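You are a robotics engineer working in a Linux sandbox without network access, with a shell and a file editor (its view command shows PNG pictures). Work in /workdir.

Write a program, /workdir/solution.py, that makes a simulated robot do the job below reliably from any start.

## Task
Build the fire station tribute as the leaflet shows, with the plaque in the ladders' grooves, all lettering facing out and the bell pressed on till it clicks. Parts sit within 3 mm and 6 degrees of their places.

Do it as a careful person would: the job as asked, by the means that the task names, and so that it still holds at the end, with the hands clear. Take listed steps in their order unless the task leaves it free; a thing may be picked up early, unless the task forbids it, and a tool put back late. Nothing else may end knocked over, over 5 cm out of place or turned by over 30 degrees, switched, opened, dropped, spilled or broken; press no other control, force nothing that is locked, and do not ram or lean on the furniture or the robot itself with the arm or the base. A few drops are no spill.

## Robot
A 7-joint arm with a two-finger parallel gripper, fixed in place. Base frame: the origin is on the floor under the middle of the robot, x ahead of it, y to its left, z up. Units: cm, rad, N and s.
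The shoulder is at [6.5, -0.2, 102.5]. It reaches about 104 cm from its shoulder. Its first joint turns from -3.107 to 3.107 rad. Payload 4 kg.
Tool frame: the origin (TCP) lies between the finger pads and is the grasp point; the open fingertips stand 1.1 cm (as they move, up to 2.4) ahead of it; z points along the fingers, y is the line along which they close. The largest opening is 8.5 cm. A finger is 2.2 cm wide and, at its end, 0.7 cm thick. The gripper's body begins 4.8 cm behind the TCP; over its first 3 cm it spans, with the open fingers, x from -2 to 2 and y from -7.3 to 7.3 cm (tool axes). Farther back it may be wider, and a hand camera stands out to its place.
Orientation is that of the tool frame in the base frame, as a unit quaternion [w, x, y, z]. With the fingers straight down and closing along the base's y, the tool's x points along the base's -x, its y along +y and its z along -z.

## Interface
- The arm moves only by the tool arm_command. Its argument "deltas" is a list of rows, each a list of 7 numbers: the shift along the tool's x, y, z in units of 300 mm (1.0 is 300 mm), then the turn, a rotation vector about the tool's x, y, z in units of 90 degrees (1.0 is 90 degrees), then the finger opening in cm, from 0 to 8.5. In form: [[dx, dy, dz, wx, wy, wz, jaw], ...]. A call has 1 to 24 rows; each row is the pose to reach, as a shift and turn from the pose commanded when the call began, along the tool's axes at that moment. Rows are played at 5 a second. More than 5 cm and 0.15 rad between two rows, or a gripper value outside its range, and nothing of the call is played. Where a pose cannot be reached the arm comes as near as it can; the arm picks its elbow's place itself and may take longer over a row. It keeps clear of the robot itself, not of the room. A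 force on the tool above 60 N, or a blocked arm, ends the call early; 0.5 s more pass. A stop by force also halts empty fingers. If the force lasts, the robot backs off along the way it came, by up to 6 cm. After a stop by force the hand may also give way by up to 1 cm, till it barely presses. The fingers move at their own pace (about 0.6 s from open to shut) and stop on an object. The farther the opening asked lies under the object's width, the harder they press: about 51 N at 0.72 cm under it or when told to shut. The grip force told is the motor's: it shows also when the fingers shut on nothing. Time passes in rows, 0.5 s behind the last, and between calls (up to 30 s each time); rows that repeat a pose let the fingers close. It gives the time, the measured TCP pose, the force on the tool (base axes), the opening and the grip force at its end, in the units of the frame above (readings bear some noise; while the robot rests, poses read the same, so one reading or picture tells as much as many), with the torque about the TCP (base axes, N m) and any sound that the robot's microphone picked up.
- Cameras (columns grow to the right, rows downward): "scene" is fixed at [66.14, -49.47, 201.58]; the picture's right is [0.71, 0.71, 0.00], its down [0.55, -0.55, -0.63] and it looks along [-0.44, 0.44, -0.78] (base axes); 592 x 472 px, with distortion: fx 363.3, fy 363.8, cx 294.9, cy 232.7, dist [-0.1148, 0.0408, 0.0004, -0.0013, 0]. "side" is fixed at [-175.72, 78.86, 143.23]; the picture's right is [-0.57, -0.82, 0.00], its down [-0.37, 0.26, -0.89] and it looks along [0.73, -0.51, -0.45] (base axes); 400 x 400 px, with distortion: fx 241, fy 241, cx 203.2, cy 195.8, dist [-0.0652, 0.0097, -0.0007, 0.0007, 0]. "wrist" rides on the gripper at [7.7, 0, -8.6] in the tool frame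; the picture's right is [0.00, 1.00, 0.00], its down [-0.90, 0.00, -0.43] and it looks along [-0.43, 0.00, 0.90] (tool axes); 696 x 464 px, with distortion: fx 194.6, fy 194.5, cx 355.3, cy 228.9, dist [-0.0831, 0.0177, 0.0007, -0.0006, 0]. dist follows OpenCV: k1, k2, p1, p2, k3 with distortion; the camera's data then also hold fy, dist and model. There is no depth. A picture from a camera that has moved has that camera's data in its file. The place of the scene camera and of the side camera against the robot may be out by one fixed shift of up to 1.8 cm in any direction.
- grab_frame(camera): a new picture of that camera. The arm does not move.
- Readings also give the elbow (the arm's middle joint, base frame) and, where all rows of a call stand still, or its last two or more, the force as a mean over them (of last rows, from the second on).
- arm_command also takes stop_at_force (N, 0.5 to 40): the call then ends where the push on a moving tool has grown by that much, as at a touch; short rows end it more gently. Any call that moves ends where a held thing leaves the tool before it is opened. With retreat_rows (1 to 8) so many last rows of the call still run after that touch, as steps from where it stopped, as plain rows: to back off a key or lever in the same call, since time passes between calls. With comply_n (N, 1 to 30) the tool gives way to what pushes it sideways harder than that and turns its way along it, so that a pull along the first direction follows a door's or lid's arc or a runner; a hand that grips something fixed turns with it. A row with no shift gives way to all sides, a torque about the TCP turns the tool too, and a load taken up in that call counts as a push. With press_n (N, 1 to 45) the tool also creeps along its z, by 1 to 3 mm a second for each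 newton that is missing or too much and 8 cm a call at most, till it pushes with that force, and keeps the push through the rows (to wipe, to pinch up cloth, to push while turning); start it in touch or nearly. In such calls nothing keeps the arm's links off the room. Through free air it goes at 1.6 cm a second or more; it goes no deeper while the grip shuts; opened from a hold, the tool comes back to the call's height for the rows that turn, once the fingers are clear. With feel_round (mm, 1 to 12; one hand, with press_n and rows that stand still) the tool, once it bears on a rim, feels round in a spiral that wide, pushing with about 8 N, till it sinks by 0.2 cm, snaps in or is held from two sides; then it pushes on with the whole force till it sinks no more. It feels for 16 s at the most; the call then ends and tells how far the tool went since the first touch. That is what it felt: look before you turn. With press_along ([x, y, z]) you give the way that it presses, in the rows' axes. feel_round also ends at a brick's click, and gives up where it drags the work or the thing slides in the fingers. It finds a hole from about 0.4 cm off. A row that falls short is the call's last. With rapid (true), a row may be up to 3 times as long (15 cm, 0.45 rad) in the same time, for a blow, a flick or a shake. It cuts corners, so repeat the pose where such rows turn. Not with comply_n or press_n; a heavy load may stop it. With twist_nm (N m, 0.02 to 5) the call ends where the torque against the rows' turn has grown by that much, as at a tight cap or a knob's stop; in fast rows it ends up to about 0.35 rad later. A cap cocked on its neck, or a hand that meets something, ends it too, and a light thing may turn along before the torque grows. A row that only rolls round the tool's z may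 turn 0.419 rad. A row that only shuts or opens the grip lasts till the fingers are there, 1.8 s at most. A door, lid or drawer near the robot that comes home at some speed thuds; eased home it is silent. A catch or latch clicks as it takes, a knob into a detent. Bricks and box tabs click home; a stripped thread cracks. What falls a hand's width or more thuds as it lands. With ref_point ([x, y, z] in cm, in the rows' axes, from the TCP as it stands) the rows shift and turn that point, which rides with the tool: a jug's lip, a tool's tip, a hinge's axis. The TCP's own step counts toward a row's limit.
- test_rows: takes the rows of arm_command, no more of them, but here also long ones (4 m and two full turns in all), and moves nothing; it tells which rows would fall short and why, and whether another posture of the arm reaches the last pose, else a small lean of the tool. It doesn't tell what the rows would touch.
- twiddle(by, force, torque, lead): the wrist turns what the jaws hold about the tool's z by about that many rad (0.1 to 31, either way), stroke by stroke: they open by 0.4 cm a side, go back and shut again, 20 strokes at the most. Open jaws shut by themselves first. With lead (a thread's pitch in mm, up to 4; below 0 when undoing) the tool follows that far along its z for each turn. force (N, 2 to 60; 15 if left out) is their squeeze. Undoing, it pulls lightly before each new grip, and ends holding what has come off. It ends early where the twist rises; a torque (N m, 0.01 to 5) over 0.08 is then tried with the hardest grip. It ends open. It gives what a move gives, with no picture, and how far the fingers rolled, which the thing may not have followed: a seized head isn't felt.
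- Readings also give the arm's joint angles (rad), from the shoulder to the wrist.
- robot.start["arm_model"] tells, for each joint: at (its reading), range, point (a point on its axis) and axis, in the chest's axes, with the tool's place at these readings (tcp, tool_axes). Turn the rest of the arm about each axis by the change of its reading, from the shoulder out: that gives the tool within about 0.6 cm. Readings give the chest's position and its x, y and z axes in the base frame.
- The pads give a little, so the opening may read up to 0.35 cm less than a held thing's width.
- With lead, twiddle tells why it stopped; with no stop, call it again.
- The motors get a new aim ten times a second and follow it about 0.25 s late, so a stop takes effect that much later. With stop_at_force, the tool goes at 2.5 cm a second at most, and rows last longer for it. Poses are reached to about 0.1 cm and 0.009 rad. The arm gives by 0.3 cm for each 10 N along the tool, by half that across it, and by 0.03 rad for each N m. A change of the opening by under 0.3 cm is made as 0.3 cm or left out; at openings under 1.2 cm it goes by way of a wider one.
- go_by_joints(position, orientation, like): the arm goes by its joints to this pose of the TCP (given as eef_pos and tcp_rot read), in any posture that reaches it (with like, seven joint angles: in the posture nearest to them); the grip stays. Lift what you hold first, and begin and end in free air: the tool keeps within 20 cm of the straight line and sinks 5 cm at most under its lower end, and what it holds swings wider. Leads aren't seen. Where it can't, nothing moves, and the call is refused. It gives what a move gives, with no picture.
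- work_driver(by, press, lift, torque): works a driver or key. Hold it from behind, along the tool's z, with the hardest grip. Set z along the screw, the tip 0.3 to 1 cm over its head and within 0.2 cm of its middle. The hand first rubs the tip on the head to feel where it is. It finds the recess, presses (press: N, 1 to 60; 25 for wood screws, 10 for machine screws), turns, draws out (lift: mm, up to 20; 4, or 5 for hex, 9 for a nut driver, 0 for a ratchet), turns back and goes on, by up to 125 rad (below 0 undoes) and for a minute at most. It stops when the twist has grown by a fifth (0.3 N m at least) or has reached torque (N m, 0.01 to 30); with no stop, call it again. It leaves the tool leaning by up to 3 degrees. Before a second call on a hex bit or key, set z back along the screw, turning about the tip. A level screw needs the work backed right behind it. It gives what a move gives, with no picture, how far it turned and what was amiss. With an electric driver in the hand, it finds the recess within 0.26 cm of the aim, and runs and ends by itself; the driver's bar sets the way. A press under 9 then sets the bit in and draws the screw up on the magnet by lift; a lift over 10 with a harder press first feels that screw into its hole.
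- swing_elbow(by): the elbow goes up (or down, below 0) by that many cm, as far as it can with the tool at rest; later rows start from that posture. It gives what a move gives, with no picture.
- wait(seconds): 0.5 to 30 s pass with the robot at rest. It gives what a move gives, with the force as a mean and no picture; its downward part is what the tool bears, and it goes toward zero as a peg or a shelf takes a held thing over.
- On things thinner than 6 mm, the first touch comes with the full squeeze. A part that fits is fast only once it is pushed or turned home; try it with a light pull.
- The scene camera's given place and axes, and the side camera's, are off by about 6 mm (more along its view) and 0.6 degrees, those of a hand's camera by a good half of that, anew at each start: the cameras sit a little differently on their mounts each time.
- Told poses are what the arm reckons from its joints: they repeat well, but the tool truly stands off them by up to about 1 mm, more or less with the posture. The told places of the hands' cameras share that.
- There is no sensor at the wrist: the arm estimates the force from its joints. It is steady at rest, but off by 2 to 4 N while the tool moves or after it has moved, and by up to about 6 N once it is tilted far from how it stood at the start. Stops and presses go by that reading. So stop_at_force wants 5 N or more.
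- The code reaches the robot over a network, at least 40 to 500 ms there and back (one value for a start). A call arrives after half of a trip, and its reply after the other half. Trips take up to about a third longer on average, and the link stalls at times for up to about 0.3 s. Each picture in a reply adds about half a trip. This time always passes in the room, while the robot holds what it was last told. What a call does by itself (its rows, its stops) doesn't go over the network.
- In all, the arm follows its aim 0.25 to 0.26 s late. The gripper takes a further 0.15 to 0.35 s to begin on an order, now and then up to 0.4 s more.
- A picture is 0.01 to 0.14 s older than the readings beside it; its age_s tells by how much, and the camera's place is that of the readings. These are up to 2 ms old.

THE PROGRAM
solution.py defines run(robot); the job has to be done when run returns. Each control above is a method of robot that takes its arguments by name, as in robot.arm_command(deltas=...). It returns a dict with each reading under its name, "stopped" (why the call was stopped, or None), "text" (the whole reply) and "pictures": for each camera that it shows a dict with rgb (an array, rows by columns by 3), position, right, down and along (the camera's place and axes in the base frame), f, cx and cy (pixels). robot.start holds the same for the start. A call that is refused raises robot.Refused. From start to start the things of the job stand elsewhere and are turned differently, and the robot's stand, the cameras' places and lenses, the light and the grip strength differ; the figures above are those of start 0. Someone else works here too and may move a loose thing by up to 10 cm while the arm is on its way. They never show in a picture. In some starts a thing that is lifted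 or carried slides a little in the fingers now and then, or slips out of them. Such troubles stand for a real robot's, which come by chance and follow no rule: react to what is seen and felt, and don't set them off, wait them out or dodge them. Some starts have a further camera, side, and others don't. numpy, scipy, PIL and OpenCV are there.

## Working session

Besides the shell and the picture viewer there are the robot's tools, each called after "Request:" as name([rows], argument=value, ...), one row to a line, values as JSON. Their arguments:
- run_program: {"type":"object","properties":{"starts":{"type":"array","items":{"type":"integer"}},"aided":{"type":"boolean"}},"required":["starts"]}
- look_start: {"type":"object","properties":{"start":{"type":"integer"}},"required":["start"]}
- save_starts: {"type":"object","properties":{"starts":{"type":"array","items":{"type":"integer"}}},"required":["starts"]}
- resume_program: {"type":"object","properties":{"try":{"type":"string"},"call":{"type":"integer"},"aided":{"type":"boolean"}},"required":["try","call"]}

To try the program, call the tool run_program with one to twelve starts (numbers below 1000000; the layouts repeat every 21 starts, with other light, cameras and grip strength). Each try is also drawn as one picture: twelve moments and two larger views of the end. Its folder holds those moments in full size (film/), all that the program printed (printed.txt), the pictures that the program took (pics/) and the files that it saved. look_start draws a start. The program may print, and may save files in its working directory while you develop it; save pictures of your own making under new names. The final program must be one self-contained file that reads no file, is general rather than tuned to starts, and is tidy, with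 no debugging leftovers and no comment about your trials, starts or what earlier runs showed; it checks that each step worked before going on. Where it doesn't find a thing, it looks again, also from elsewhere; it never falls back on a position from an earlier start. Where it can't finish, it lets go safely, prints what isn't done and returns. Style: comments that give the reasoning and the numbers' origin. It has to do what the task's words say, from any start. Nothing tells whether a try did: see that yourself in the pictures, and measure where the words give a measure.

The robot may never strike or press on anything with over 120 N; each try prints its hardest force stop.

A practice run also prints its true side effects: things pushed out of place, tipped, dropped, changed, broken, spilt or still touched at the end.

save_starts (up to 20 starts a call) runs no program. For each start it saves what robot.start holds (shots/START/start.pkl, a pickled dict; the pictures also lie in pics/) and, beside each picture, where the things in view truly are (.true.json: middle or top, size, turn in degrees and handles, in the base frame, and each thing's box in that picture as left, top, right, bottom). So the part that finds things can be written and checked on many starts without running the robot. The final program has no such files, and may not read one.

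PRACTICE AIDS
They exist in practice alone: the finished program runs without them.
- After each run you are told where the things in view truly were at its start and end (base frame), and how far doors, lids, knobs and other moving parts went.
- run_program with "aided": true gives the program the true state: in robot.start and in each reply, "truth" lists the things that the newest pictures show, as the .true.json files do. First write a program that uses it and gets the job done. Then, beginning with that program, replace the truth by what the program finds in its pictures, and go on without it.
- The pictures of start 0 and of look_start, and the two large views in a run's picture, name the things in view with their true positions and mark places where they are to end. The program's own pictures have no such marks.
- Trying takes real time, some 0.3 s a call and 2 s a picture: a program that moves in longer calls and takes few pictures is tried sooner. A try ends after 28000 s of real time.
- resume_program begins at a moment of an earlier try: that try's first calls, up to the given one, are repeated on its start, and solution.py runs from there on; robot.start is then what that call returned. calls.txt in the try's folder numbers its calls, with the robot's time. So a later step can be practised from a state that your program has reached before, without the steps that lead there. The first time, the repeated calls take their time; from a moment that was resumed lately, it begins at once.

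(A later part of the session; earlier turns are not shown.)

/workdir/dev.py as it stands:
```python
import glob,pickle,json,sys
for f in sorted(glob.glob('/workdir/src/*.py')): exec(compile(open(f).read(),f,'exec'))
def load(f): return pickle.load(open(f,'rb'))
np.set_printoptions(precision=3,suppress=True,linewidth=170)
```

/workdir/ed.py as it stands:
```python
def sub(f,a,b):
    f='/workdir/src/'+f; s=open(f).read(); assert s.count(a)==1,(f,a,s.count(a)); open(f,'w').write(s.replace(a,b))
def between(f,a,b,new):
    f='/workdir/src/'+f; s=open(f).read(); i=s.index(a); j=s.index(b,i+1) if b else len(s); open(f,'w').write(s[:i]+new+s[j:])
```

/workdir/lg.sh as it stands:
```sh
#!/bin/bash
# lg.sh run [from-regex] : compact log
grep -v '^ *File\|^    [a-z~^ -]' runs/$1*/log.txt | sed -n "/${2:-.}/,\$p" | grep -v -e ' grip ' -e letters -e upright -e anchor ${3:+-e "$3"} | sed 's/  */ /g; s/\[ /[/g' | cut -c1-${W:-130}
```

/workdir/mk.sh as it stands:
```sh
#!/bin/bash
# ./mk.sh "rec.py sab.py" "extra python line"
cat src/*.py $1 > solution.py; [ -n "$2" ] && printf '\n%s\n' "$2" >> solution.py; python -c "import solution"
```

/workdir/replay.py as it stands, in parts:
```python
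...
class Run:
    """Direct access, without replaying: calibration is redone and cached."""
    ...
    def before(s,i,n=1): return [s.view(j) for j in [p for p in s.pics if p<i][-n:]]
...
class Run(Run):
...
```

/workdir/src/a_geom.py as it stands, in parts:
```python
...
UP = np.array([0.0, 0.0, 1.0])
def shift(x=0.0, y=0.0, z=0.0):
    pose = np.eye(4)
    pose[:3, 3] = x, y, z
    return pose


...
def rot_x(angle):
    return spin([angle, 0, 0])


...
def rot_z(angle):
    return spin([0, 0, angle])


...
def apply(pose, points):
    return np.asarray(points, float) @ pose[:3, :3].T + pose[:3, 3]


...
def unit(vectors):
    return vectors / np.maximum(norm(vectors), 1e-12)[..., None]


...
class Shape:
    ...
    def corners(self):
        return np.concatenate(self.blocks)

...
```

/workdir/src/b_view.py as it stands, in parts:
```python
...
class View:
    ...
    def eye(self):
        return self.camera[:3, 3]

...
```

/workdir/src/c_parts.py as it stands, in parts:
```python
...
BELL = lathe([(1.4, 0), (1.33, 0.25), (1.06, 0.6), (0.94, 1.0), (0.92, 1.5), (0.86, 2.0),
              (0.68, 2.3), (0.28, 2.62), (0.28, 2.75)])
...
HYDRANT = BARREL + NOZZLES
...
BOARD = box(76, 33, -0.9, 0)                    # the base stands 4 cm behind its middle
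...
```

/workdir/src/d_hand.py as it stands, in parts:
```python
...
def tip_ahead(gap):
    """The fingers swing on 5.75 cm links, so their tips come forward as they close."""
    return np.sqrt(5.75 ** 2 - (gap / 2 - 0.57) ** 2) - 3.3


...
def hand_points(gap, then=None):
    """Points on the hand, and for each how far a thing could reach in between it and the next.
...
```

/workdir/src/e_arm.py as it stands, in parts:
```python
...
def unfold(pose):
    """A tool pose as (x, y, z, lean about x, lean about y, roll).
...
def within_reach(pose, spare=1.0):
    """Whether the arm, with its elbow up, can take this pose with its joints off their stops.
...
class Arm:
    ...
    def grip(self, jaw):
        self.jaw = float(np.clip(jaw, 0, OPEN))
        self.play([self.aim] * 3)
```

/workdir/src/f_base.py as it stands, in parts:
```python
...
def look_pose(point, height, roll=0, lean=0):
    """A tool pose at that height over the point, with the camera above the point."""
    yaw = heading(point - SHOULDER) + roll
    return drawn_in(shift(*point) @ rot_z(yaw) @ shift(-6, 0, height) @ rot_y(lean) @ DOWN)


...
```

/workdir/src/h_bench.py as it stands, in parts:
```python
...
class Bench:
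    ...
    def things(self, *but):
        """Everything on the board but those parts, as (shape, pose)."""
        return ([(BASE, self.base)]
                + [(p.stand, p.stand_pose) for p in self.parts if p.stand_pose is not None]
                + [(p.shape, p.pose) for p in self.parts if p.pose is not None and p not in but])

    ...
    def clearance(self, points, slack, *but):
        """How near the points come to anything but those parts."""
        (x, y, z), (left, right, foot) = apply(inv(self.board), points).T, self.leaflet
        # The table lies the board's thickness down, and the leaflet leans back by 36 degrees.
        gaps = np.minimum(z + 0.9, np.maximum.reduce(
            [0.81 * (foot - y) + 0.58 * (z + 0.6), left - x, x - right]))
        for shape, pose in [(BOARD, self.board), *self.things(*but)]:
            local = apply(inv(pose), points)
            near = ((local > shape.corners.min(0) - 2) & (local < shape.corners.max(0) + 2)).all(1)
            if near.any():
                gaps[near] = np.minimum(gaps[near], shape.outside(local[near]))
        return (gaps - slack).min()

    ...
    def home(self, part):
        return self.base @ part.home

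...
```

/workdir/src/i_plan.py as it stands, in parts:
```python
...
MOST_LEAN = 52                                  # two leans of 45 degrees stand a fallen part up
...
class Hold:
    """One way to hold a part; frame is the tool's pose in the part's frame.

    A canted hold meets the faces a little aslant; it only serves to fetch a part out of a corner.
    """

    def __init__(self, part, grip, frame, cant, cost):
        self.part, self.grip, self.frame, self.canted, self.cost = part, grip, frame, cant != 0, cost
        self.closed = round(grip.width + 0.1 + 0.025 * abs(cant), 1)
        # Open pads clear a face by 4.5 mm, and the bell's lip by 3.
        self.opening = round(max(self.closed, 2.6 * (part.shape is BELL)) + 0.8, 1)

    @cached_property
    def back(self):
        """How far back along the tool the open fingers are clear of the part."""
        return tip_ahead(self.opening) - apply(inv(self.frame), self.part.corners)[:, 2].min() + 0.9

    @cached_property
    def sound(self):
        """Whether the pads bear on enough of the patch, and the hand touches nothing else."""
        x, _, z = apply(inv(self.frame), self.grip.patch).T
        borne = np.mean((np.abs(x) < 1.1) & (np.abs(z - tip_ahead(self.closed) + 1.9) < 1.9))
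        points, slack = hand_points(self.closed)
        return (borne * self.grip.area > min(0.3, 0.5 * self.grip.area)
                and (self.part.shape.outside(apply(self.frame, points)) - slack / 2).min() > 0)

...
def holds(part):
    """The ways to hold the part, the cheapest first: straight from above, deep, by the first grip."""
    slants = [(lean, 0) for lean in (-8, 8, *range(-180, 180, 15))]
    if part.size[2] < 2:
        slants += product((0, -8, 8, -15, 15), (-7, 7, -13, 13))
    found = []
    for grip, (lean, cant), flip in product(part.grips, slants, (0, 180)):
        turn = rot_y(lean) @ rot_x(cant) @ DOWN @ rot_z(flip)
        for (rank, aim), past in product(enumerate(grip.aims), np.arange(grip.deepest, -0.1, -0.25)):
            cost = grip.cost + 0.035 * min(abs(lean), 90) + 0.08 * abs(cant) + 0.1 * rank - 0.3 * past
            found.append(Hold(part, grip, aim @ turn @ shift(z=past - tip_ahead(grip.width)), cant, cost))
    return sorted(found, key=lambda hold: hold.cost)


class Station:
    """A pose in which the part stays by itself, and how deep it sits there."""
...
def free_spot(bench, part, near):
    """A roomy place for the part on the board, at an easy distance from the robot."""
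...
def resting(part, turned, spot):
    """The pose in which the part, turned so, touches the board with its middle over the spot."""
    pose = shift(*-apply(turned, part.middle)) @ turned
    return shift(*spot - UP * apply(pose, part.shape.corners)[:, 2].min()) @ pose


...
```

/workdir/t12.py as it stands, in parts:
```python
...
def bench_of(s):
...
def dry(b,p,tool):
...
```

```bash
cd /workdir; cat src/j_work.py; cat rec.py sab.py ed.py
```

```text
# ---------------------------------------------------------------------------------------------
# The work
# ---------------------------------------------------------------------------------------------

ATTEMPTS = 12                                   # picks per part, those for turning it over included
SURVEY = ((0, -13), (-15, -13), (-32, -12), (-34, 8), (-14, 11), (14, 11), (34, 8), (32, -12),
          (15, -13))
# The slots leave under 1 mm of play, so tries round a missed one lie about that far apart.
HOPS = np.r_[[(0, 0)], polygon(0.1, 4)[[1, 3, 0, 2]], polygon(0.19, 8)[[2, 6, 1, 5, 3, 7, 0, 4]]]


class Stuck(Exception):
    """The job can't go on; the text tells why."""


class Worker:
    """Looks, picks and places.  held is the part in the fingers and grasp its pose in the tool."""

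    def __init__(self, arm, bench, offset):
        self.arm, self.bench, self.offset = arm, bench, offset
        self.held = self.grasp = None
        self.clicked = False
        self.random = np.random.default_rng(0)

    # Going about and looking

    def look(self):
        view = self.arm.picture()
        view.camera = view.told @ self.offset
        view.layers = classify(view, self.bench.board)
        return view

    def rise(self, height):
        """Straight up, till the tool is at least that high over the board."""
        arm = self.arm
        arm.move(drawn_in(shift(z=max(0, self.bench.board[2, 3] + height - arm.aim[2, 3])) @ arm.aim))

    def travel(self, goal, jaw=None, feeling=True):
        """Goes to the pose by a free way; False if there is none, or the arm didn't get there.

        The fingers go to a new opening once they are up.  The way down ends at a touch, since
        something may have been put there, or the held part may have slid down.
        """
        arm = self.arm
        hand = hand_points(round(min(max(arm.gap, 0), OPEN), 1), jaw)
        corners = route(self.bench, arm.aim, goal, hand, self.held and (self.held, self.grasp))
        if corners is None:
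            trace("noroute", self.held)
            return False
        if jaw is not None and abs(jaw - arm.jaw) > 0.05:
            if len(corners) > 1 and not arm.move(corners.pop(0), stride=3.0):
                return False
            arm.jaw = jaw
        if not feeling:
            return arm.move(*corners, stride=3.0)
        return ((len(corners) < 2 or arm.move(*corners[:-1], stride=3.0))
                and arm.move(goal, stride=1.5, stop_at_force=12))

    def look_from(self, eye, yaw):
        """A picture from above that point, as low as is safe, or None."""
        points, slack = hand_points(0.0, OPEN)
        for height in np.arange(11, 22, 1.5):
            pose = drawn_in(shift(*eye[:2], self.bench.board[2, 3] + height) @ rot_z(yaw)
                            @ shift(-MOUNT[0, 3]) @ DOWN)
            if pose is not None and self.bench.clearance(apply(pose, points), slack) > 1.2:
                return self.look() if self.travel(pose, OPEN, feeling=False) else None
        return None

    def look_at(self, point, sides):
        """Pictures of the point from 11 cm to each of those sides (headings), the nearer first."""
        views, outward = [], heading(point - SHOULDER)
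        for side in sorted(wrap(np.array(sides) - outward),
                           key=lambda side: abs(side - unfold(self.arm.aim)[5])):
            # Where the wrist can't face the point, the camera looks past the outside of a finger.
            roll = side if abs(side) < 135 else side - 70 * np.sign(side)
            view = self.look_from(point + apply(rot_z(outward + side), [11, 0, 0]), outward + roll)
            if view is not None:
                views.append(view)
        return views

    def follow_base(self, views):
        """False if the views don't show the base in its place; it is then found anew."""
        bench = self.bench
        if bench.anchor(views):
            return True
        self.rise(24)
        base = find_base(self.arm, [bench.base[:3, 3]], bench.board[2, 3] + 24)
        if base is None:
            raise Stuck("can't find the base any more")
        bench.move_base(base)
        bench.anchor([self.look()])
        return False

    def survey(self, first=False):
        """Looks over the whole board, and finds the parts that are missing or have moved."""
        arm, bench = self.arm, self.bench
        # Not everything is known now, so the hand stays over all that can stand by this time.
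        height, views = 19 if bench.in_place(bench.parts[-2]) else 15, []
        self.rise(height)
        arm.jaw = OPEN
        for x, y in SURVEY:
            arm.move(look_pose(apply(bench.board, [x, y, 0]), height))
            views.append(self.look())
        if first:
            bench.measure_leaflet(views)
            while bench.identify(views, bench.unexplained(views, 1), False):
                pass
        else:
            self.follow_base(best_views(views, bench.base[:3, 3], 2))
            for part in bench.moved(views):
                part.pose = None
            for part in bench.missing():
                bench.search_slots(part, views)
        for beside in (1, 9):
            if bench.missing():
                bench.identify(views, bench.unexplained(views, beside), True)

    def inspect(self, part, turn=35):
        """Looks at the part from two sides, and checks that its neighbours are still there."""
        bench = self.bench
        if part.pose is None:
            return False
        front = heading(-part.pose[:3, 1 if abs(part.pose[2, 1]) < 0.7 else 0]) + turn
        views = self.look_at(part.centre, (front, front + 180))
        if views and bench.on_base(part.centre) and not self.follow_base(views):
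            return False
        if not views or not bench.examine(part, views):
            part.pose = None
        for other in bench.moved(views):
            other.pose = None
        return part.pose is not None

    def locate(self, part):
        """Confirms the part's pose from close by; what isn't where it was is searched for."""
        bench = self.bench
        for turn in (35, -35, 65, -65, 10):
            missing = len(bench.missing())
            if self.inspect(part, turn) and len(bench.missing()) == missing:
                return
            trace("lost", part, lost=[other.name for other in bench.missing()])
            self.survey()
        if not self.inspect(part):
            raise Stuck(f"can't find the {part.name}")

    # Picking

    def take(self, hold, depth):
        """Closes on the part and lifts it out of that depth; False if it isn't in the fingers."""
        arm, part = self.arm, hold.part
        if arm.move(part.pose @ hold.frame, stride=0.5, stop_at_force=8):
            arm.grip(0)
            trace("grip", part, gap=arm.gap, width=hold.grip.width)
            if -0.3 < arm.gap - hold.grip.width < (0.5 if hold.canted else 0.25):
                self.held, self.grasp = part, hold.centred(inv(arm.pose) @ part.pose)
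                arm.span, part.pose = arm.gap, None
                arm.move(shift(z=depth + 0.9) @ arm.aim, stride=0.8)
                return True
        trace("missed", part, stopped=arm.stopped)
        self.release(hold)
        return False

    def pick(self, hold, station):
        """Goes to the part, makes sure of its place, and takes it."""
        arm, bench, part = self.arm, self.bench, hold.part
        back = shift(z=-hold.back)
        if not self.travel(part.pose @ hold.frame @ back, hold.opening):
            return False
        # Seen from here, the errors of the arm's posture drop out.  It may also have been moved.
        view, blockers = self.look(), bench.blockers(part)
        flat = bench.flattened(part, part.pose) is not None
        pose, met = fit([view], part.shape, part.pose, np.array(LEVEL if flat else ANYHOW) / 4,
                        (4, 3, 2, 1), blockers, shift(*part.centre))
        trace("before", part, view=view, pose=pose, met=met, w=hold.grip.width, lean=np.degrees(np.arccos(min(1, -arm.pose[2, 2]))))
        if met < 0.3 or part.apart(pose, part.pose) > 0.5:
            return False
        part.pose = pose
        arm.move(pose @ hold.frame @ back, stride=1.5)
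        return self.take(hold, station.depth)

    def let_go(self, hold):
        if self.held:
            self.held.pose, self.held, self.arm.span = self.arm.pose @ self.grasp, None, None
        self.arm.grip(hold.opening)

    def release(self, hold):
        self.let_go(hold)
        self.arm.move(self.arm.aim @ shift(z=-hold.back), stride=1.5)

    # Placing

    def tool_for(self, pose):
        """The tool pose that puts the held part in this pose."""
        return pose @ inv(self.grasp)

    def height(self, pose):
        """How far the held part's lowest point is over where it would be in this pose."""
        now, then = (apply(p, self.held.shape.corners)[:, 2].min()
                     for p in (self.arm.pose @ self.grasp, pose))
        return now - then

    def settle(self, pose):
        """Brings the held part to the pose, sideways to a third of a millimetre; False if blocked.

        The motors move in steps of about 1 mm and half a degree, more than the slots' play.  Each
        new approach ends at another place between the steps, so it is made till one ends well.
        """
        arm, goal = self.arm, self.tool_for(pose)
        for attempt in range(16):
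            wobble = self.random.uniform(-1, 1, 3) * [1.5, 1.5, 4]
            detour = [shift(z=0.7) @ goal @ spin(wobble)] if attempt else []
            if not arm.move(*detour, goal, stride=1.5) or self.height(pose) > 0.4:
                return False
            if norm((arm.pose @ self.grasp - pose)[:2, 3]) < 0.025 + 0.003 * attempt:
                break
        return True

    def lower(self, pose, beyond=0.15):
        """Straight down towards the pose, to a touch; tells how high the part still is."""
        arm = self.arm
        arm.move(shift(z=-self.height(pose) - beyond) @ arm.pose, stride=0.3, stop_at_force=6)
        trace("lower", self.held, height=self.height(pose), stopped=bool(arm.stopped),
              off=pose_step(inv(pose) @ arm.pose @ self.grasp))
        return self.height(pose)

    def hover(self, station):
        """Carries the part over the slot, and looks how exactly the two lie."""
        bench, part = self.bench, self.held
        on_base = inv(bench.base) @ station.pose
        for _ in range(2):
            if not self.travel(self.tool_for(shift(z=station.depth + 0.9) @ station.pose)):
                return False
            view = self.look()
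            # A thin part may lean by a degree or two between the pads; that shows well from here.
            pose, met = fit([view], part.shape, view.tool @ self.grasp, [0, 0.04, 0, 1.5, 0, 0.7],
                            (2, 1, 1), frame=view.tool)
            trace("hover", part, view=view, held=self.grasp, met=met, d=pose_step(inv(view.tool) @ pose @ inv(self.grasp))[[1, 3, 5]])
            if met > SURE:
                self.grasp = inv(view.tool) @ pose
            if station.stand is not None:
                station.pose, _ = fit([view], station.stand, station.pose, [0.1, 0.1, 0, 0, 0, 1])
                return True
            found = self.follow_base([view])
            station.pose = bench.base @ on_base
            if found:
                return True
        return False

    def insert(self, station):
        """Lowers the part into its slot; where it meets the rim, it feels and tries round it."""
        arm, depth = self.arm, station.depth
        # The bell's catch stops it 1.5 mm short.  Only a low slot is firm enough to be felt for.
        snug = 0.35 if self.held.shape is BELL else 0.2
        low = station.pose[2, 3] - self.bench.board[2, 3] + depth < TIER + 0.1
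        for attempt, hop in enumerate(HOPS[:5] if low else HOPS):
            seat = station.pose @ shift(*hop)
            if not self.settle(shift(z=depth + 0.3) @ seat):
                return False
            height = self.lower(seat)
            on_rim = height > snug and -0.25 < height - depth < 0.15
            if on_rim and low and attempt == 2:
                arm.play([arm.aim] * 2, press_n=10, feel_round=3, press_along=list(-arm.pose[2, :3]))
                height = self.height(seat)
                trace("feel", self.held, height=height, off=pose_step(inv(seat) @ arm.pose @ self.grasp))
            if height < snug:
                return True
            arm.move(shift(z=max(0.3, depth + 0.5 - height)) @ arm.pose, stride=0.8)
            if not on_rim:
                return False
            if low and attempt == 2 and not self.hover(station):
                return False
        return False

    def set_down(self, hold, pose):
        """Stands the part on the bare board, turned as in the pose but for its heading."""
        bench, part = self.bench, self.held
        spot = free_spot(bench, part, self.arm.pose[:3, 3])
        places = [Station(resting(part, turn @ pose, spot)) for turn in turns(45)]
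        place = min(places, key=lambda place: min(place.cost(bench, hold), 99)
                    + distance(self.tool_for(place.pose), self.arm.aim)[1] / 200)
        for _ in range(3):
            if self.travel(self.tool_for(shift(z=2) @ place.pose)):
                self.lower(place.pose, 1.5)
                return place.pose
            self.arm.move(shift(z=2) @ self.arm.aim)
        raise Stuck(f"found no way to carry the {part.name}")

    def retake(self, hold, pose):
        """Takes the part afresh where it was set down, since it may have slid in the fingers.

        Let go, it settles flat, and the open fingers stay round it so that it can't topple.
        """
        part = self.held
        self.let_go(hold)
        view = self.look()
        part.pose = slid(view, part, pose)
        trace("gauge", part, view=view, pose=part.pose, d=pose_step(inv(pose) @ part.pose))
        return self.take(hold, 0)

    def press(self):
        """Presses the bell on till it clicks, with 55 N at most, and takes the load off again.

        The arm gives by 2.5 mm for each 3 N or so, partly sideways, which is made up for.
        """
        arm, clicks = self.arm, self.arm.clicks
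        aim = start = arm.pose
        idle = arm.force[2]
        for _ in range(24):
            aim = shift(*(start[:3, 3] - arm.pose[:3, 3])[:2], -0.25) @ aim
            arm.play([aim] * 3, loaded=True)
            trace("press", self.held, force=arm.force, clicks=arm.clicks, off=pose_step(inv(start) @ arm.pose))
            if arm.clicks > clicks or arm.stopped or arm.force[2] - idle > 52:
                break
        self.clicked = arm.clicks > clicks
        eased = shift(z=arm.pose[2, 3] - start[2, 3]) @ start
        arm.play([*between(arm.aim, eased, 0.4), eased, eased], loaded=True)
        trace("eased", self.held, force=arm.force, off=pose_step(inv(start) @ arm.pose))

    def place(self, hold, station):
        """Sets the part in at the station, or else down on the board."""
        for tries_left in (3, 2, 1, 0):
            if not station.depth:
                if self.travel(self.tool_for(shift(z=0.9) @ station.pose)):
                    self.lower(station.pose, 0.6)
                    break
            elif self.hover(station) and self.insert(station):
                if station.final and self.held.shape is BELL:
                    self.press()
                break
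            pose = self.set_down(hold, station.pose)
            if tries_left and not self.retake(hold, pose):
                return
        self.release(hold)

    def done(self, part):
        return self.bench.in_place(part) and (part.shape is not BELL or self.clicked)

    def build(self, part):
        """Brings one part to its place."""
        bench = self.bench
        for _ in range(ATTEMPTS):
            self.locate(part)
            trace("seen", part, pose=part.pose, off=pose_step(inv(bench.home(part)) @ part.pose))
            if self.done(part) or self.clicked:
                return
            _, hold, start, end = plan(bench, part)
            if hold is None:
                raise Stuck(f"found no way to take the {part.name}")
            try:
                if self.pick(hold, start):
                    self.place(hold, end)
            except Dropped:
                trace("dropped", part)
                self.held = None
        raise Stuck(f"the {part.name} didn't go into its place")


def run(robot):
    arm = Arm(robot)
    arm.square_up(110)
    hints = sorted((spot_base(View(picture)) for picture in robot.start["pictures"].values()),
                   key=lambda hint: -hint[0])
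    base = find_base(arm, [pose[:3, 3] for score, pose in hints if score > 0.3], arm.pose[2, 3])
    offset, base, met = calibrate(calibration_views(arm, base), base)
    bench = Bench(base)
    worker = Worker(arm, bench, offset)
    trace("start", None, worker=worker, met=met)
    worker.survey(first=True)
    for part in bench.parts:
        worker.build(part)
    worker.rise(22)


# ---- development only: records the calls, and logs against the truth ----
import pickle, time, traceback
np.set_printoptions(precision=2, suppress=True, linewidth=200)
LOG, CALLS, STATE, TRUTH, MARKS = [], [], {}, {}, []
KEYS = dict(zip([p.name for p in kit()], ['black name', 'gold name', 'white name', 'two', 'four', 'hydrant', 'ladder', 'ladder', 'finished', 'beam', 'bell']))


def true_of(part, near):
    c = [t for t in TRUTH.get('now', []) if KEYS[part.name] in t['name']]
    return min(c, key=lambda t: norm(np.array(t['centre']) - near)) if c else None


def trace(tag, part, view=None, worker=None, **k):
    if worker is not None:
        STATE['w'] = worker
    w = STATE.get('w')
    text = f"{len(CALLS):4d} {part.name[:12] if part else '':13s}{tag:8s}"
    pose = k.pop('pose', None)
    if 'held' in k:
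        pose = w.arm.pose @ k.pop('held')
    if w is not None:
        b = w.bench
        MARKS.append(dict(n=len(CALLS), tag=tag, part=part and part.name, pose=pose, base=b.base, board=b.board, leaflet=b.leaflet, offset=w.offset,
                          grasp=w.grasp, aim=w.arm.aim, parts=[(p.pose, p.stand_pose, p.face, p.fallen) for p in b.parts]))
    if pose is not None:
        c = apply(pose, part.middle); t = true_of(part, c)
        if t: text += f" err{c - t['centre']} yaw{wrap(heading(pose[:3, 0]) - t['yaw']):.0f} tilt{t['tilt']}"
    text += ' ' + ' '.join(f'{a}={round(float(b), 2) if isinstance(b, (float, np.floating)) else b}' for a, b in k.items())
    LOG.append(text)
    if STATE.get('echo'): print(text, flush=True)


class Recorder:
    def __init__(self, robot):
        self.robot, self.Refused, self.start = robot, robot.Refused, robot.start
        CALLS.append(('start', {}, self.pack(robot.start)))

    def pack(self, o, pictures=True):
        o = dict(o)
        if 'truth' in o:
            tr = o['truth']; tr = tr['things'] if isinstance(tr, dict) else tr
            if tr: TRUTH['now'] = tr
        if not STATE.get('keep'):
            o['pictures'] = {c: dict(p, rgb=cv2.imencode('.png', p['rgb'])[1]) for c, p in (o.get('pictures') or {}).items() if pictures}
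        return o

    def __getattr__(self, name):
        def call(**k):
            o = getattr(self.robot, name)(**k)
            CALLS.append((name, k, self.pack(o, name == 'grab_frame') if not STATE.get('keep') else (self.pack(o), None)[1]))
            if o.get('heard') or o.get('stopped') and k.get('stop_at_force') != 6:
                trace('event', None, heard=o.get('heard'), stopped=(o.get('stopped') or '')[:70], guard=k.get('stop_at_force'))
            return o
        return call


real_run = run


def run(robot):
    t = time.process_time()
    try:
        real_run(Recorder(robot))
    except Exception as e:
        LOG.append(traceback.format_exc()); print(repr(e))
    open('log.txt', 'w').write('\n'.join(LOG) + '\n')
    pickle.dump(CALLS, open('calls.pkl', 'wb'))
    pickle.dump(MARKS, open('marks.pkl', 'wb'))
    print('cpu', round(time.process_time() - t), {tag: sum(m['tag'] == tag for m in MARKS) for tag in ('lost', 'dropped', 'gauge', 'feel', 'missed', 'noroute', 'hover', 'lower')})


# ---- development only: makes trouble on purpose ----
def sabotage(mode, only=None, seed=0):
    rng, done = np.random.default_rng(seed), set()
    take, travel, build = Worker.take, Worker.travel, Worker.build

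    def bad_take(self, hold, depth):
        part = hold.part
        if mode == 'slide' and part.name not in done and (only is None or part.name in only):
            # grips the part off its intended hold, and believes the intended one
            done.add(part.name)
            e = rng.uniform([-.3, .1, -6], [.3, .25 if part.size[2] < 3 or part.shape is HYDRANT else .7, 6])
            real = part.pose
            part.pose = real @ hold.frame @ shift(e[0], 0, 1.5 - e[1]) @ rot_y(e[2]) @ shift(z=-1.5) @ inv(hold.frame)
            trace('sabotage', part, e=e)
        return take(self, hold, depth)

    def bad_travel(self, goal, jaw=None, feeling=True):
        part = self.held
        if mode == 'drop' and part and part.name not in done and (only is None or part.name in only):
            done.add(part.name)
            c = route(self.bench, self.arm.aim, goal, hand_points(round(self.arm.gap, 1)), (part, self.grasp))
            share = rng.uniform(.1, .9)
            self.arm.move(c[0], fold(unfold(c[0]) * (1 - share) + unfold(c[-2]) * share))
            trace('sabotage', part, share=share, z=self.arm.pose[2, 3])
            self.arm.grip(self.arm.gap + 1.5)
        return travel(self, goal, jaw, feeling)

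    def bad_play(self, poses, loaded=False, **k):
        opened = self.span is not None and self.jaw > 0
        r = play(self, poses, loaded, **k)
        if opened:
            self.span = None; self.grip(0); raise Dropped
        return r
    play = Arm.play
    Worker.take, Worker.travel, Arm.play = bad_take, bad_travel, bad_play
def sub(f,a,b):
    f='/workdir/src/'+f; s=open(f).read(); assert s.count(a)==1,(f,a,s.count(a)); open(f,'w').write(s.replace(a,b))
def between(f,a,b,new):
    f='/workdir/src/'+f; s=open(f).read(); i=s.index(a); j=s.index(b,i+1) if b else len(s); open(f,'w').write(s[:i]+new+s[j:])
```

```bash
cd /workdir; ls runs | tail -12; ./lg.sh 019_start0 | head -40; cat replay.py; cat t12.py
```

```text
013_start2
014_start6
015_start6
016_start0
016_start1
016_start6
017_start0
017_start4
018_start0
018_start4
019_start0
019_start4
 18 start met=0.59
 42 black name p examine met=0.63
 42 black name p seen err[0.06 0.01 -0.08] yaw-0 tilt0 off=[-12.11 -11.41 -0.5 0.01 -0. 59.73]
 46 black name p before err[0.1 0.05 -0.08] yaw-0 tilt0 met=0.64 w=5 lean=14.83
 47 black name p sabotage e=[-0.25 0.24 3.62]
 53 black name p hover err[-0.16 0.06 0.24] yaw0 tilt3 met=0.06 d=[0. -0.71 0.17]
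 55 black name p lower height=0.94 stopped=True off=[-0.04 -0.05 0.95 0.18 -0.2 0.24]
 59 black name p lower height=0.26 stopped=True off=[0.05 0.07 0.27 0. 0.27 0.07]
 61 black name p gauge err[2.55 -0.65 1.21] yaw-0 tilt90 d=[0.03 1.02 0. -0. 0. -0.2 ]
 63 black name p missed stopped=None
 70 black name p examine met=0.19
 70 black name p lost lost=['black name plate']
 89 black name p lost lost=['black name plate']
 113 black name p examine met=0.46
 113 black name p seen err[-15.11 34.02 1.05] yaw60 tilt90 off=[-11.79 -12.29 -0.02 -50.08 -28.79 54.95]
Traceback (most recent call last):
<run_path>.Stuck: found no way to take the black name plate

"""Offline helpers: views and truth-based bench from a recorded run."""
from truth import *
from ba import overlay, look, rect
exec(open('/workdir/rec.py').read().replace('real_run = run','real_run = globals().get("run")'))
import dev; dev.trace=trace
class End(BaseException): pass
class Fake:
    class Refused(Exception): pass
    def __init__(s,run,stop=None,strict=True):
        s.calls=load(glob.glob(f'runs/{run}*/calls.pkl')[0]); s.i=0; s.stop=stop or len(s.calls); s.start=s.un(s.calls[0][2]); s.strict=strict
    def un(s,o):
        o=dict(o); o['pictures']={c:dict(p,rgb=cv2.imdecode(p['rgb'],1)) for c,p in (o.get('pictures') or {}).items()}; return o
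    def __getattr__(s,name):
        def call(**k):
            s.i+=1
            if s.i>=s.stop: raise End('stop')
            n,a,o=s.calls[s.i]
            if n!=name: raise End(f'diverged at {s.i}: {n} vs {name}')
            return s.un(o)
        return call
def replay(run,stop=None,echo=False):
    STATE.update(keep=True,echo=echo); f=Fake(run,stop)
    try: real_run(Recorder(f))
    except End as e: print(e)
    return STATE['w']
class Run:
    """Direct access, without replaying: calibration is redone and cached."""
    def __init__(s,run):
        s.f=Fake(run); s.dir=glob.glob(f'runs/{run}*')[0]; s.calls=s.f.calls
        s.pics=[i for i,c in enumerate(s.calls) if c[0]=='grab_frame']
        try: s.off,s.base=load(s.dir+'/cal.pkl')
        except Exception:
            w=replay(run,int(open(s.dir+'/log.txt').readline().split()[0])+1); s.off,s.base=w.offset,w.bench.base; pickle.dump((s.off,s.base),open(s.dir+'/cal.pkl','wb'))
        s.bench=Bench(s.base)
    def view(s,i):
        o=s.f.un(s.calls[i][2]); v=View(o['pictures']['wrist']); j=i
        while 'finger_gap' not in s.calls[j][2]: j-=1
        v.gap=round(min(max(s.calls[j][2]['finger_gap'],0),OPEN),1); v.fingers=apply(v.tool,(pads(v.gap)+links(v.gap)).triangles)
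        v.camera=v.told@s.off; v.layers=classify(v,s.bench.board); return v
    def before(s,i,n=1): return [s.view(j) for j in [p for p in s.pics if p<i][-n:]]
    def truth(s,i):
        while 'truth' not in s.calls[i][2]: i-=1
        tr=s.calls[i][2]['truth']; return tr['things'] if isinstance(tr,dict) else tr
def crop(v,shape,pose,blockers=NOTHING,half=None,size=330,dots=True,gain=1):
    P=apply(pose,shape.corners); c=P.mean(0); half=half or norm(P-c).max()*1.25
    im=look(v,c,half,size,gain)
    if dots:
        z=unit(c-v.eye); x=unit(np.cross(z,UP)); y=np.cross(z,x)
        p,_=edge_points(v,shape,pose,blockers,1.5); d=apply(pose,p)-v.eye; k=norm(c-v.eye)/(d@z)
        for a,b in zip(d@x*k,d@y*k): cv2.circle(im,(int(size/2+a*size/2/half),int(size/2+b*size/2/half)),1,(0,255,0),-1)
    return im
def save(ims,n): cv2.imwrite('/workdir/pics/tmp.png',tile(ims,n))
def restore(run,n=None,tag=None):
    M=load(glob.glob(f'runs/{run}*/marks.pkl')[0]); m=[m for m in M if (n is None or m['n']<=n) and (tag is None or m['tag']==tag)][-1]
    b=Bench(m['base']); b.board=m['board']; b.leaflet=m['leaflet']
    for p,s in zip(b.parts,m['parts']): p.pose,p.stand_pose,p.face,p.fallen=s
    return b,m
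class Run(Run):
    def __init__(s,run,n=None,tag=None):
        s.f=Fake(run); s.calls=s.f.calls; s.pics=[i for i,c in enumerate(s.calls) if c[0]=='grab_frame']
        s.bench,s.m=restore(run,n,tag); s.off=s.m['offset']; s.part=next((p for p in s.bench.parts if p.name==s.m['part']),None)
from truth import *
import time
def bench_of(s):
    B,T=truth_of(s); b=Bench(B); used=[]; b.leaflet=(-24,24,18.2)
    keys=['black name','gold name','white name','two','four','hydrant','ladder','ladder','finished','beam','bell']
    for p,k in zip(b.parts,keys):
        c=[t for t in sorted(T,key=lambda t:t['centre'][0]) if k in t['name'] and not any(norm(np.subtract(t['centre'],u))<1 for u in used)]
        if not c: continue
        t=c[0]; used.append(t['centre'])
        p.pose=shift(*t['centre'][:2],74.9)@rot_z(t['yaw'])
        if k=='hydrant': p.pose=p.pose@shift(0,.16)
        if t['tilt']>5:
            sg=1 if apply(inv(B),t['centre'])[1]<0 else -1
            R=B@rot_x(sg*t['tilt'])@inv(B); R[:3,3]=0
            p.pose=shift(*t['centre'])@R@rot_z(t['yaw'])@shift(z=-.7)
        if p.stand: p.stand_pose=p.pose
    return b
def dry(b,p,tool):
    out=''
    for n in range(5):
        t=time.time(); cost,h,a,z=plan(b,p)
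        if h is None: return out+' NOPLAN',tool
        pre=a.pose@h.frame@shift(z=-h.back)
        r1=route(b,tool,pre,hand_points(h.opening))
        r2=route(b,shift(z=a.depth+.9)@a.pose@h.frame,shift(z=z.depth+.9)@z.pose@h.frame,hand_points(h.closed),(p,inv(h.frame)))
        lean=[np.degrees(np.arccos(min(1,-(q.pose@h.frame)[2,2]))) for q in (a,z)]
        out+=f' [w{h.grip.width} tip{apply(h.frame,[0,0,tip_ahead(h.grip.width)])[2]:.1f} l{lean[0]:.0f}/{lean[1]:.0f} c{cost:.1f} {time.time()-t:.0f}s'+(' NOROUTE1' if r1 is None else '')+(' NOROUTE2' if r2 is None else '')+']'
        p.pose=z.pose; tool=z.pose@h.frame@shift(z=-h.back)
        if z.final: break
    return out,tool
if __name__=='__main__':
  for s in map(int,sys.argv[1:]):
    b=bench_of(s); tool=look_pose(b.base[:3,3],15); o=f'== {s}'
    for p in b.parts:
        if p.pose is None: continue
        r,tool=dry(b,p,tool)
        if len(sys.argv)<3 or 'NO' in r or r.count('[')>1 or 'l0/0' not in r: o+=f'\n  {p.name[:12]}{r}'
    print(o,flush=True)
```

```bash
cd /workdir; ./lg.sh 019_start4 | head -20; cat > q.py <<'E'
from replay import *
ims=[]
for run in ('019_start0','019_start4'):
    for tag in ('hover','gauge'):
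        r=Run(run,None,tag); v=r.before(r.m['n'])[0]
        ims.append(cv2.resize(v.rgb[100:400,200:510,::-1].astype(np.uint8),None,fx=1.6,fy=1.6))
cv2.imwrite('pics/tmp.png',np.vstack([np.hstack(ims[:2]),np.hstack(ims[2:])]))
E
python q.py
```

```text
 18 start met=0.61
 42 black name p examine met=0.7
 42 black name p seen err[-0.01 -0.01 -0.03] yaw-0 tilt0 off=[-12.12 -11.42 -0.5 0. -0.01 59.83]
 46 black name p before err[0.01 0.01 -0.03] yaw0 tilt0 met=0.53 w=5 lean=0.15
 47 black name p sabotage e=[-0.25 0.24 3.62]
 53 black name p hover err[-0.21 0.06 0.32] yaw0 tilt3 met=0.23 d=[0.01 0.24 -0.17]
 59 black name p lower height=0.92 stopped=True off=[-0.03 -0.09 0.93 -0.1 0.34 -0. ]
 63 black name p lower height=0.32 stopped=True off=[0.03 0.04 0.33 0.1 -0.33 -0. ]
 65 black name p gauge err[0.84 -0.26 1.27] yaw0 tilt90 d=[0.02 -0.6 -0. -0. -0. 0.45]
 67 black name p missed stopped=None
 74 black name p examine met=0.33
 74 black name p lost lost=['black name plate']
 97 black name p examine met=0.33
 97 black name p lost lost=['black name plate']
 121 black name p examine met=0.49
 121 black name p seen err[1.78 13.71 1.75] yaw-119 tilt90 off=[-12.69 -11.25 0.02 -5.83 15.42 -118.44]
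 125 black name p before err[1.78 13.73 1.75] yaw-119 tilt90 met=0.54 w=5 lean=13.7
 128 black name p missed stopped=None
 135 black name p examine met=0.43
 135 black name p seen err[1.68 13.73 1.89] yaw-120 tilt90 off=[-12.82 -11.34 0.19 -11.16 18.9 -118.96]
```

View /workdir/pics/tmp.png

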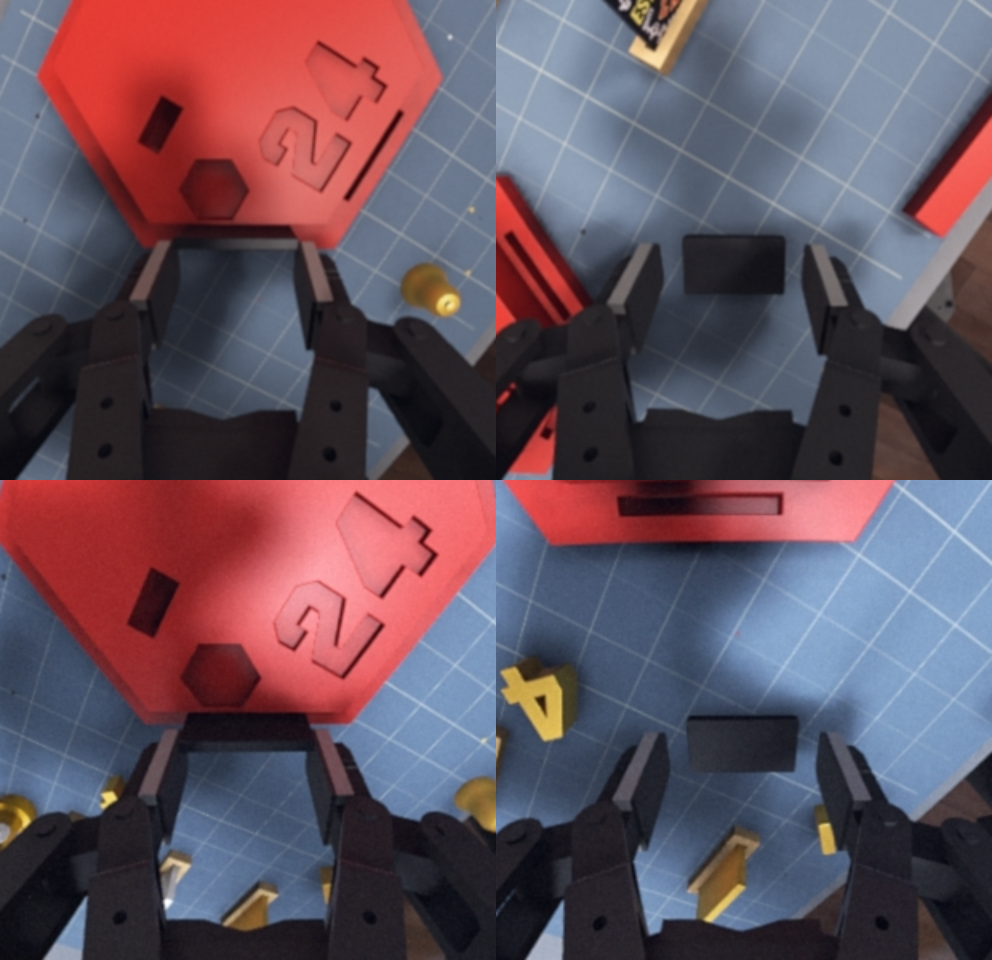

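```bash
cd /workdir; cat > q.py <<'E'
from ed import *
sub('i_plan.py','''    A canted hold meets the faces a little aslant; it only serves to fetch a part out of a corner.
    """

    def __init__(self, part, grip, frame, cant, cost):
        self.part, self.grip, self.frame, self.canted, self.cost = part, grip, frame, cant != 0, cost
''','''    A canted hold meets the faces a little aslant; it only serves to fetch a part out of a corner.
    A flush hold takes a thin part that lies flat, with no more than the pads' lowest corners.
    """

    def __init__(self, part, grip, frame, cant, flush, cost):
        self.part, self.grip, self.frame, self.cost = part, grip, frame, cost
        self.canted, self.flush = cant != 0, flush
''')
sub('i_plan.py','''        return (borne * self.grip.area > min(0.3, 0.5 * self.grip.area)
''','''        return ((self.flush or borne * self.grip.area > min(0.3, 0.5 * self.grip.area))
''')
between('i_plan.py','''        for (rank, aim), past in product(enumerate(grip.aims)''','''    return sorted(found''','''        pasts = [(past, False) for past in np.arange(grip.deepest, -0.1, -0.25)]
        sideways, _, ahead = np.abs((grip.frame @ turn)[1, :3])
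        if part.size[1] < 0.6 and ahead > 0.6:
            # The pads' corners stop 0.7 mm short of the face on which the part lies.
            pasts.append(((part.size[1] / 2 - 0.07 - 1.1 * sideways) / ahead, True))
        for (rank, aim), (past, flush) in product(enumerate(grip.aims), pasts):
            cost = (grip.cost + 0.035 * min(abs(lean), 90) + 0.08 * abs(cant) + 0.1 * rank
                    - 0.3 * past)
            frame = aim @ turn @ shift(z=past - tip_ahead(grip.width))
            found.append(Hold(part, grip, frame, cant, flush, cost))
''')
sub('h_bench.py','''        for shape, pose in [(BOARD, self.board), *self.things(*but)]:
            local''','''        # The board's height is known best, and a touch does it no harm, so it gets less margin.
        for shape, pose in [(BOARD, shift(z=-0.06) @ self.board), *self.things(*but)]:
            local''')
E
python q.py; ./mk.sh ""; cat truth.py | head -30; cat dev.py | head
cat > t13.py <<'E'
# planner for fallen parts
from t12 import *
from replay import trace
rng=np.random.default_rng(int(sys.argv[2]))
def stable(p):
    h=ConvexHull(p.shape.corners); out=[]
    for e in np.unique(h.equations.round(3),axis=0):
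        n=unit(e[:3]); com=p.middle if p.shape not in (BELL,HYDRANT) else p.middle*[0,0,.8]
        foot=com-(com@n+e[3])*n
        on=p.shape.corners[np.abs(p.shape.corners@n+e[3])<.01]
        R=Rotation.align_vectors([-UP],[n])[0].as_matrix()
        d=cv2.pointPolygonTest(cv2.convexHull((on@R.T)[:,:2].astype(np.float32)),tuple(map(float,(foot@R.T)[:2])),True)
        if d>.1:
            T=np.eye(4); T[:3,:3]=R; out.append((d/-(com@n+e[3]),T))
    return out
s=int(sys.argv[1])
b=bench_of(s)
for p in b.parts:
    if p.pose is None: p.pose=b.home(p); continue
    if len(sys.argv)<4 or any(k in p.name for k in sys.argv[3:]):
      rests=stable(p); 
      if len(rests)>6: rests=[rests[i] for i in rng.choice(len(rests),4,replace=False)]
      for w,T in rests:
        if p.stand and w<.15: continue
        spot=free_spot(b,p,p.centre+rng.uniform(-20,20,3))
        p.pose=resting(p,rot_z(rng.uniform(0,360))@T,spot)
        r,_=dry(b,p,look_pose(b.base[:3,3],19))
        print(p.name[:12],np.round(T[2,:3],2),f'{w:.2f}',r,flush=True)
    p.pose=b.home(p)
E
time python t13.py 0 0 black two digit hydrant left plaque beam bell
```

```text
from dev import *
def truth_of(s):
    T={}
    for c in ['scene','wrist','side']:
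        try:
            for t in json.load(open(f'shots/{s}/pics/000_{c}.true.json'))['things']: T[(t['name'],tuple(t['centre']))]=t
        except Exception as e: pass
    b=[t for t in T.values() if 'finished' in t['name']][0]
    B=shift(*b['centre'][:2],74.9)@rot_z(-45)@shift(-21.5,4)
    return B,list(T.values())
def unpack(d,off):
    v=View.__new__(View); v.__dict__.update(d); v.rgb=v.rgb.astype(np.float32); v.camera=v.told@off; return v
def survey(run):
    d=load(glob.glob(f'runs/{run}/survey.pkl')[0]); o=d['off']
    d['cal']=[unpack(v,o) for v in d['cal']]; d['sur']=[unpack(v,o) for v in d['sur']]
    d['close']={k:[unpack(v,o) for v in L] for k,L in d.get('close',{}).items()}
    return d
def tile(ims,n):
    ims=[i if i.ndim==3 else np.dstack([i]*3) for i in ims]
    h=max(i.shape[0] for i in ims);w=max(i.shape[1] for i in ims)
    ims=[np.pad(i,((0,h-i.shape[0]),(0,w-i.shape[1]),(0,0))) for i in ims]
    while len(ims)%n: ims.append(ims[0]*0)
    return np.vstack([np.hstack(ims[i:i+n]) for i in range(0,len(ims),n)])
def bgr(v): return np.ascontiguousarray(v.rgb[:,:,::-1].astype(np.uint8))
RUNS=sorted(f.split('/')[1] for f in glob.glob('runs/01[01]*/survey.pkl'))
SHAPES={'name plate':PLATE,'plaque':PLAQUE,'beam':BEAM,'bell':BELL,'hydrant':BARREL,'grooved':LADDER,'two':prism(TWO,0,1.4),'four':prism(FOUR,0,1.4),'large red':BASE}
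def true_things(d):
    out=[]
    for t in d['truth']:
        for k,sh in SHAPES.items():
import glob,pickle,json,sys
for f in sorted(glob.glob('/workdir/src/*.py')): exec(compile(open(f).read(),f,'exec'))
def load(f): return pickle.load(open(f,'rb'))
np.set_printoptions(precision=3,suppress=True,linewidth=170)
black name p [0. 1. 0.] 6.00  NOPLAN
black name p [0. 0. 1.] 0.17  [w5 tip1.6 l0/0 c-0.1 0s]
black name p [-0.  0. -1.] 0.17  NOPLAN
black name p [-0. -1.  0.] 6.00  NOPLAN
digit 2 [1. 0. 0.] 0.58  NOPLAN
digit 2 [0. 1. 0.] 0.41  [w2.4 tip0.7 l45/45 c10.2 3s] [w2.4 tip1.1 l45/45 c5.1 2s] [w3.4 tip0.6 l0/0 c-0.2 0s]
digit 2 [0. 0. 1.] 1.71  [w3.4 tip0.6 l0/0 c-0.2 0s]
digit 2 [-0.  0. -1.] 1.71  NOPLAN
digit 2 [-0. -1.  0.] 0.41  [w2.4 tip1.0 l0/0 c10.9 2s] [w2.4 tip0.9 l45/45 c5.1 2s] [w3.4 tip0.6 l0/0 c-0.2 0s]
digit 2 [-1.  0.  0.] 0.58  NOPLAN
digit 4 [ 0.88 -0.48 -0.  ] 0.74  NOPLAN
digit 4 [ 0.47  0.88 -0.  ] 0.43  NOPLAN
digit 4 [0. 0. 1.] 1.36  [w3.4 tip0.6 l0/0 c-0.2 0s]
digit 4 [-0.  0. -1.] 1.36  NOPLAN
digit 4 [-0. -1.  0.] 0.09  [w2.5 tip0.2 l45/45 c10.0 3s] [w2.5 tip0.9 l45/45 c5.1 2s] [w3.4 tip0.6 l0/0 c-0.2 0s]
digit 4 [-0.98 -0.22  0.  ] 0.49  NOPLAN
hydrant [-0.83  0.56 -0.03] 0.20  [w2.44 tip3.8 l47/45 c4.5 1s] [w2.44 tip3.5 l0/0 c-0.2 0s]
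hydrant [ 0.83  0.56 -0.03] 0.20  [w2.44 tip3.9 l17/17 c9.8 1s] [w2.44 tip3.8 l47/45 c4.5 1s] [w2.44 tip3.5 l0/0 c-0.2 0s]
hydrant [-0.  0. -1.] 0.07  NOPLAN
hydrant [-0.16 -0.99 -0.02] 0.16  NOPLAN
left ladder [1. 0. 0.] 0.45  [w1 tip8.7 l45/45 c3.9 1s]
left ladder [0. 1. 0.] 2.20  NOPLAN
left ladder [-0. -1.  0.] 2.20  NOPLAN
left ladder [-1.  0.  0.] 0.45  [w1 tip8.7 l45/45 c3.7 1s]
plaque [0. 1. 0.] 15.25  NOPLAN
plaque [-0. -1.  0.] 15.25  NOPLAN
beam [-0. -1.  0.] 0.44  NOPLAN
beam [-0.   -0.68 -0.74] 0.43  NOPLAN
beam [-0.  0. -1.] 0.23  NOPLAN
beam [1. 0. 0.] 0.07  [w1.8 tip0.2 l45/45 c3.1 2s]
bell [ 0.8   0.54 -0.26] 0.19  NOPLAN
bell [-0.8  -0.54 -0.26] 0.19  NOPLAN
bell [ 0.8  -0.54 -0.26] 0.19  NOPLAN
bell [-0.95 -0.19 -0.26] 0.19  NOPLAN
real	0m48.420s
user	0m51.819s
sys	0m0.296s
```

```bash
cd /workdir; cat > q.py <<'E'
from t12 import *
b=bench_of(0)
def why(b,p,st,h):
    tool=st.pose@h.frame
    if -tool[2,2]<np.cos(np.radians(MOST_LEAN)): return None
    before, above = tool @ shift(z=-h.back), shift(z=st.depth + 0.9) @ tool
    r=[within_reach(t) for t in (tool,before,above)]
    cl=[]
    for pose,gap in ((tool,h.closed),(tool,h.opening),(before,h.opening)):
        pts,sl=hand_points(gap); cl.append([b.clearance(apply(pose,pts[sl==k]),k,p) for k in (.7,.25,0)])
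    return f'lean{np.degrees(np.arccos(min(1,-tool[2,2]))):.0f} roll{unfold(tool)[5]:.0f} reach{r} sound{h.sound} {np.round(cl,2).tolist()}'
p=b.parts[0]; p.pose=resting(p,rot_z(20)@rot_x(90),free_spot(b,p,p.centre)); print(p.centre)
st=Station(p.pose); g=Station(b.home(p),.7)
for h in holds(p):
    if h.flush and abs(h.frame[0,3])<.01 and h.grip.width==5:
        w=why(b,p,st,h)
        if w: print(w); print('   ',why(b,p,g,h))
E
python q.py | head -30
```

```text
[50.44  29.261 75.15 ]
lean45 roll104 reach[np.True_, np.True_, np.True_] soundTrue [[5.02, 0.78, 0.14], [5.02, 0.89, 0.26], [5.4, 1.28, 0.64]]
    lean45 roll-50 reach[np.True_, np.True_, np.True_] soundTrue [[-0.52, 0.27, -0.37], [-0.52, 0.38, -0.25], [-0.13, 0.77, 0.13]]
lean45 roll-76 reach[np.True_, np.True_, np.True_] soundTrue [[-1.19, 0.78, 0.14], [-1.19, 0.89, 0.26], [-1.17, 1.28, 0.64]]
    lean45 roll130 reach[np.True_, np.True_, np.True_] soundTrue [[7.57, 0.27, -0.37], [7.57, 0.38, -0.25], [7.95, 0.77, 0.13]]
lean45 roll104 reach[np.True_, np.True_, np.True_] soundTrue [[4.37, 0.13, -0.39], [4.37, 0.24, -0.39], [5.08, 0.95, 0.32]]
    lean45 roll-51 reach[np.True_, np.True_, np.True_] soundTrue [[-1.07, 0.27, -0.2], [-1.07, 0.38, -0.21], [-0.36, 1.09, 0.46]]
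lean45 roll-76 reach[np.True_, np.True_, np.True_] soundTrue [[-1.09, 0.13, -0.39], [-1.09, 0.24, -0.39], [-1.16, 0.95, 0.32]]
    lean45 roll129 reach[np.True_, np.True_, np.True_] soundTrue [[7.57, 0.27, -0.2], [7.57, 0.38, -0.21], [8.28, 1.09, 0.46]]
lean45 roll104 reach[np.True_, np.True_, np.True_] soundTrue [[5.67, 1.43, 0.79], [5.67, 1.54, 0.91], [5.73, 1.6, 0.97]]
    lean45 roll-50 reach[np.True_, np.True_, np.True_] soundTrue [[-0.27, 0.27, -0.37], [-0.27, 0.38, -0.25], [-0.21, 0.44, -0.19]]
lean45 roll-76 reach[np.True_, np.True_, np.True_] soundTrue [[-1.37, 1.43, 0.79], [-1.37, 1.54, 0.91], [-1.31, 1.6, 0.97]]
    lean45 roll130 reach[np.True_, np.True_, np.True_] soundTrue [[7.57, 0.27, -0.37], [7.57, 0.38, -0.25], [7.63, 0.44, -0.19]]
lean30 roll96 reach[np.True_, np.True_, np.True_] soundTrue [[7.51, 1.07, 0.15], [7.51, 1.21, 0.29], [8.26, 2.79, 1.03]]
    None
lean30 roll-84 reach[np.True_, np.True_, np.True_] soundTrue [[0.89, 1.07, 0.15], [0.89, 1.21, 0.29], [4.47, 2.79, 1.03]]
    None
lean30 roll96 reach[np.True_, np.True_, np.True_] soundTrue [[6.86, 0.42, -0.4], [6.86, 0.56, -0.36], [8.09, 2.63, 0.87]]
    None
lean30 roll-84 reach[np.True_, np.True_, np.True_] soundTrue [[0.74, 0.42, -0.4], [0.74, 0.56, -0.36], [4.3, 2.63, 0.87]]
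    None
lean30 roll96 reach[np.True_, np.True_, np.True_] soundTrue [[8.16, 1.72, 0.8], [8.16, 2.7, 0.94], [8.42, 2.96, 1.19]]
    None
lean30 roll-84 reach[np.True_, np.True_, np.True_] soundTrue [[4.37, 1.72, 0.8], [4.37, 2.7, 0.94], [4.63, 2.96, 1.19]]
    None
lean15 roll87 reach[np.True_, np.True_, np.True_] soundTrue [[9.52, 1.28, 0.15], [9.52, 1.32, 0.31], [10.51, 1.44, 1.3]]
    None
lean15 roll-93 reach[np.True_, np.True_, np.True_] soundTrue [[6.93, 1.28, 0.15], [6.93, 1.32, 0.31], [7.93, 1.44, 1.3]]
    None
lean15 roll87 reach[np.True_, np.True_, np.True_] soundTrue [[8.87, 0.63, -0.44], [8.87, 0.79, -0.34], [10.47, 1.51, 1.26]]
```

```bash
cd /workdir; ls runs/016_start0 runs/016_start0/film; python - <<'E'
from PIL import Image; import glob
for f in sorted(glob.glob('runs/016_start0/film/*'))[:3]+glob.glob('runs/016_start0/*.png'): print(f, Image.open(f).size)
E
```

```text
runs/016_start0:
calls.pkl
calls.txt
film
film.png
log.txt
pics
printed.txt
solution.py
views.pkl

runs/016_start0/film:
00_0s.png
01_30s.png
02_60s.png
03_99s.png
04_136s.png
05_173s.png
06_235s.png
07_292s.png
08_369s.png
09_463s.png
10_610s.png
11_730s.png
runs/016_start0/film/00_0s.png (640, 400)
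runs/016_start0/film/01_30s.png (640, 400)
runs/016_start0/film/02_60s.png (640, 400)
runs/016_start0/film.png (1280, 1000)
```

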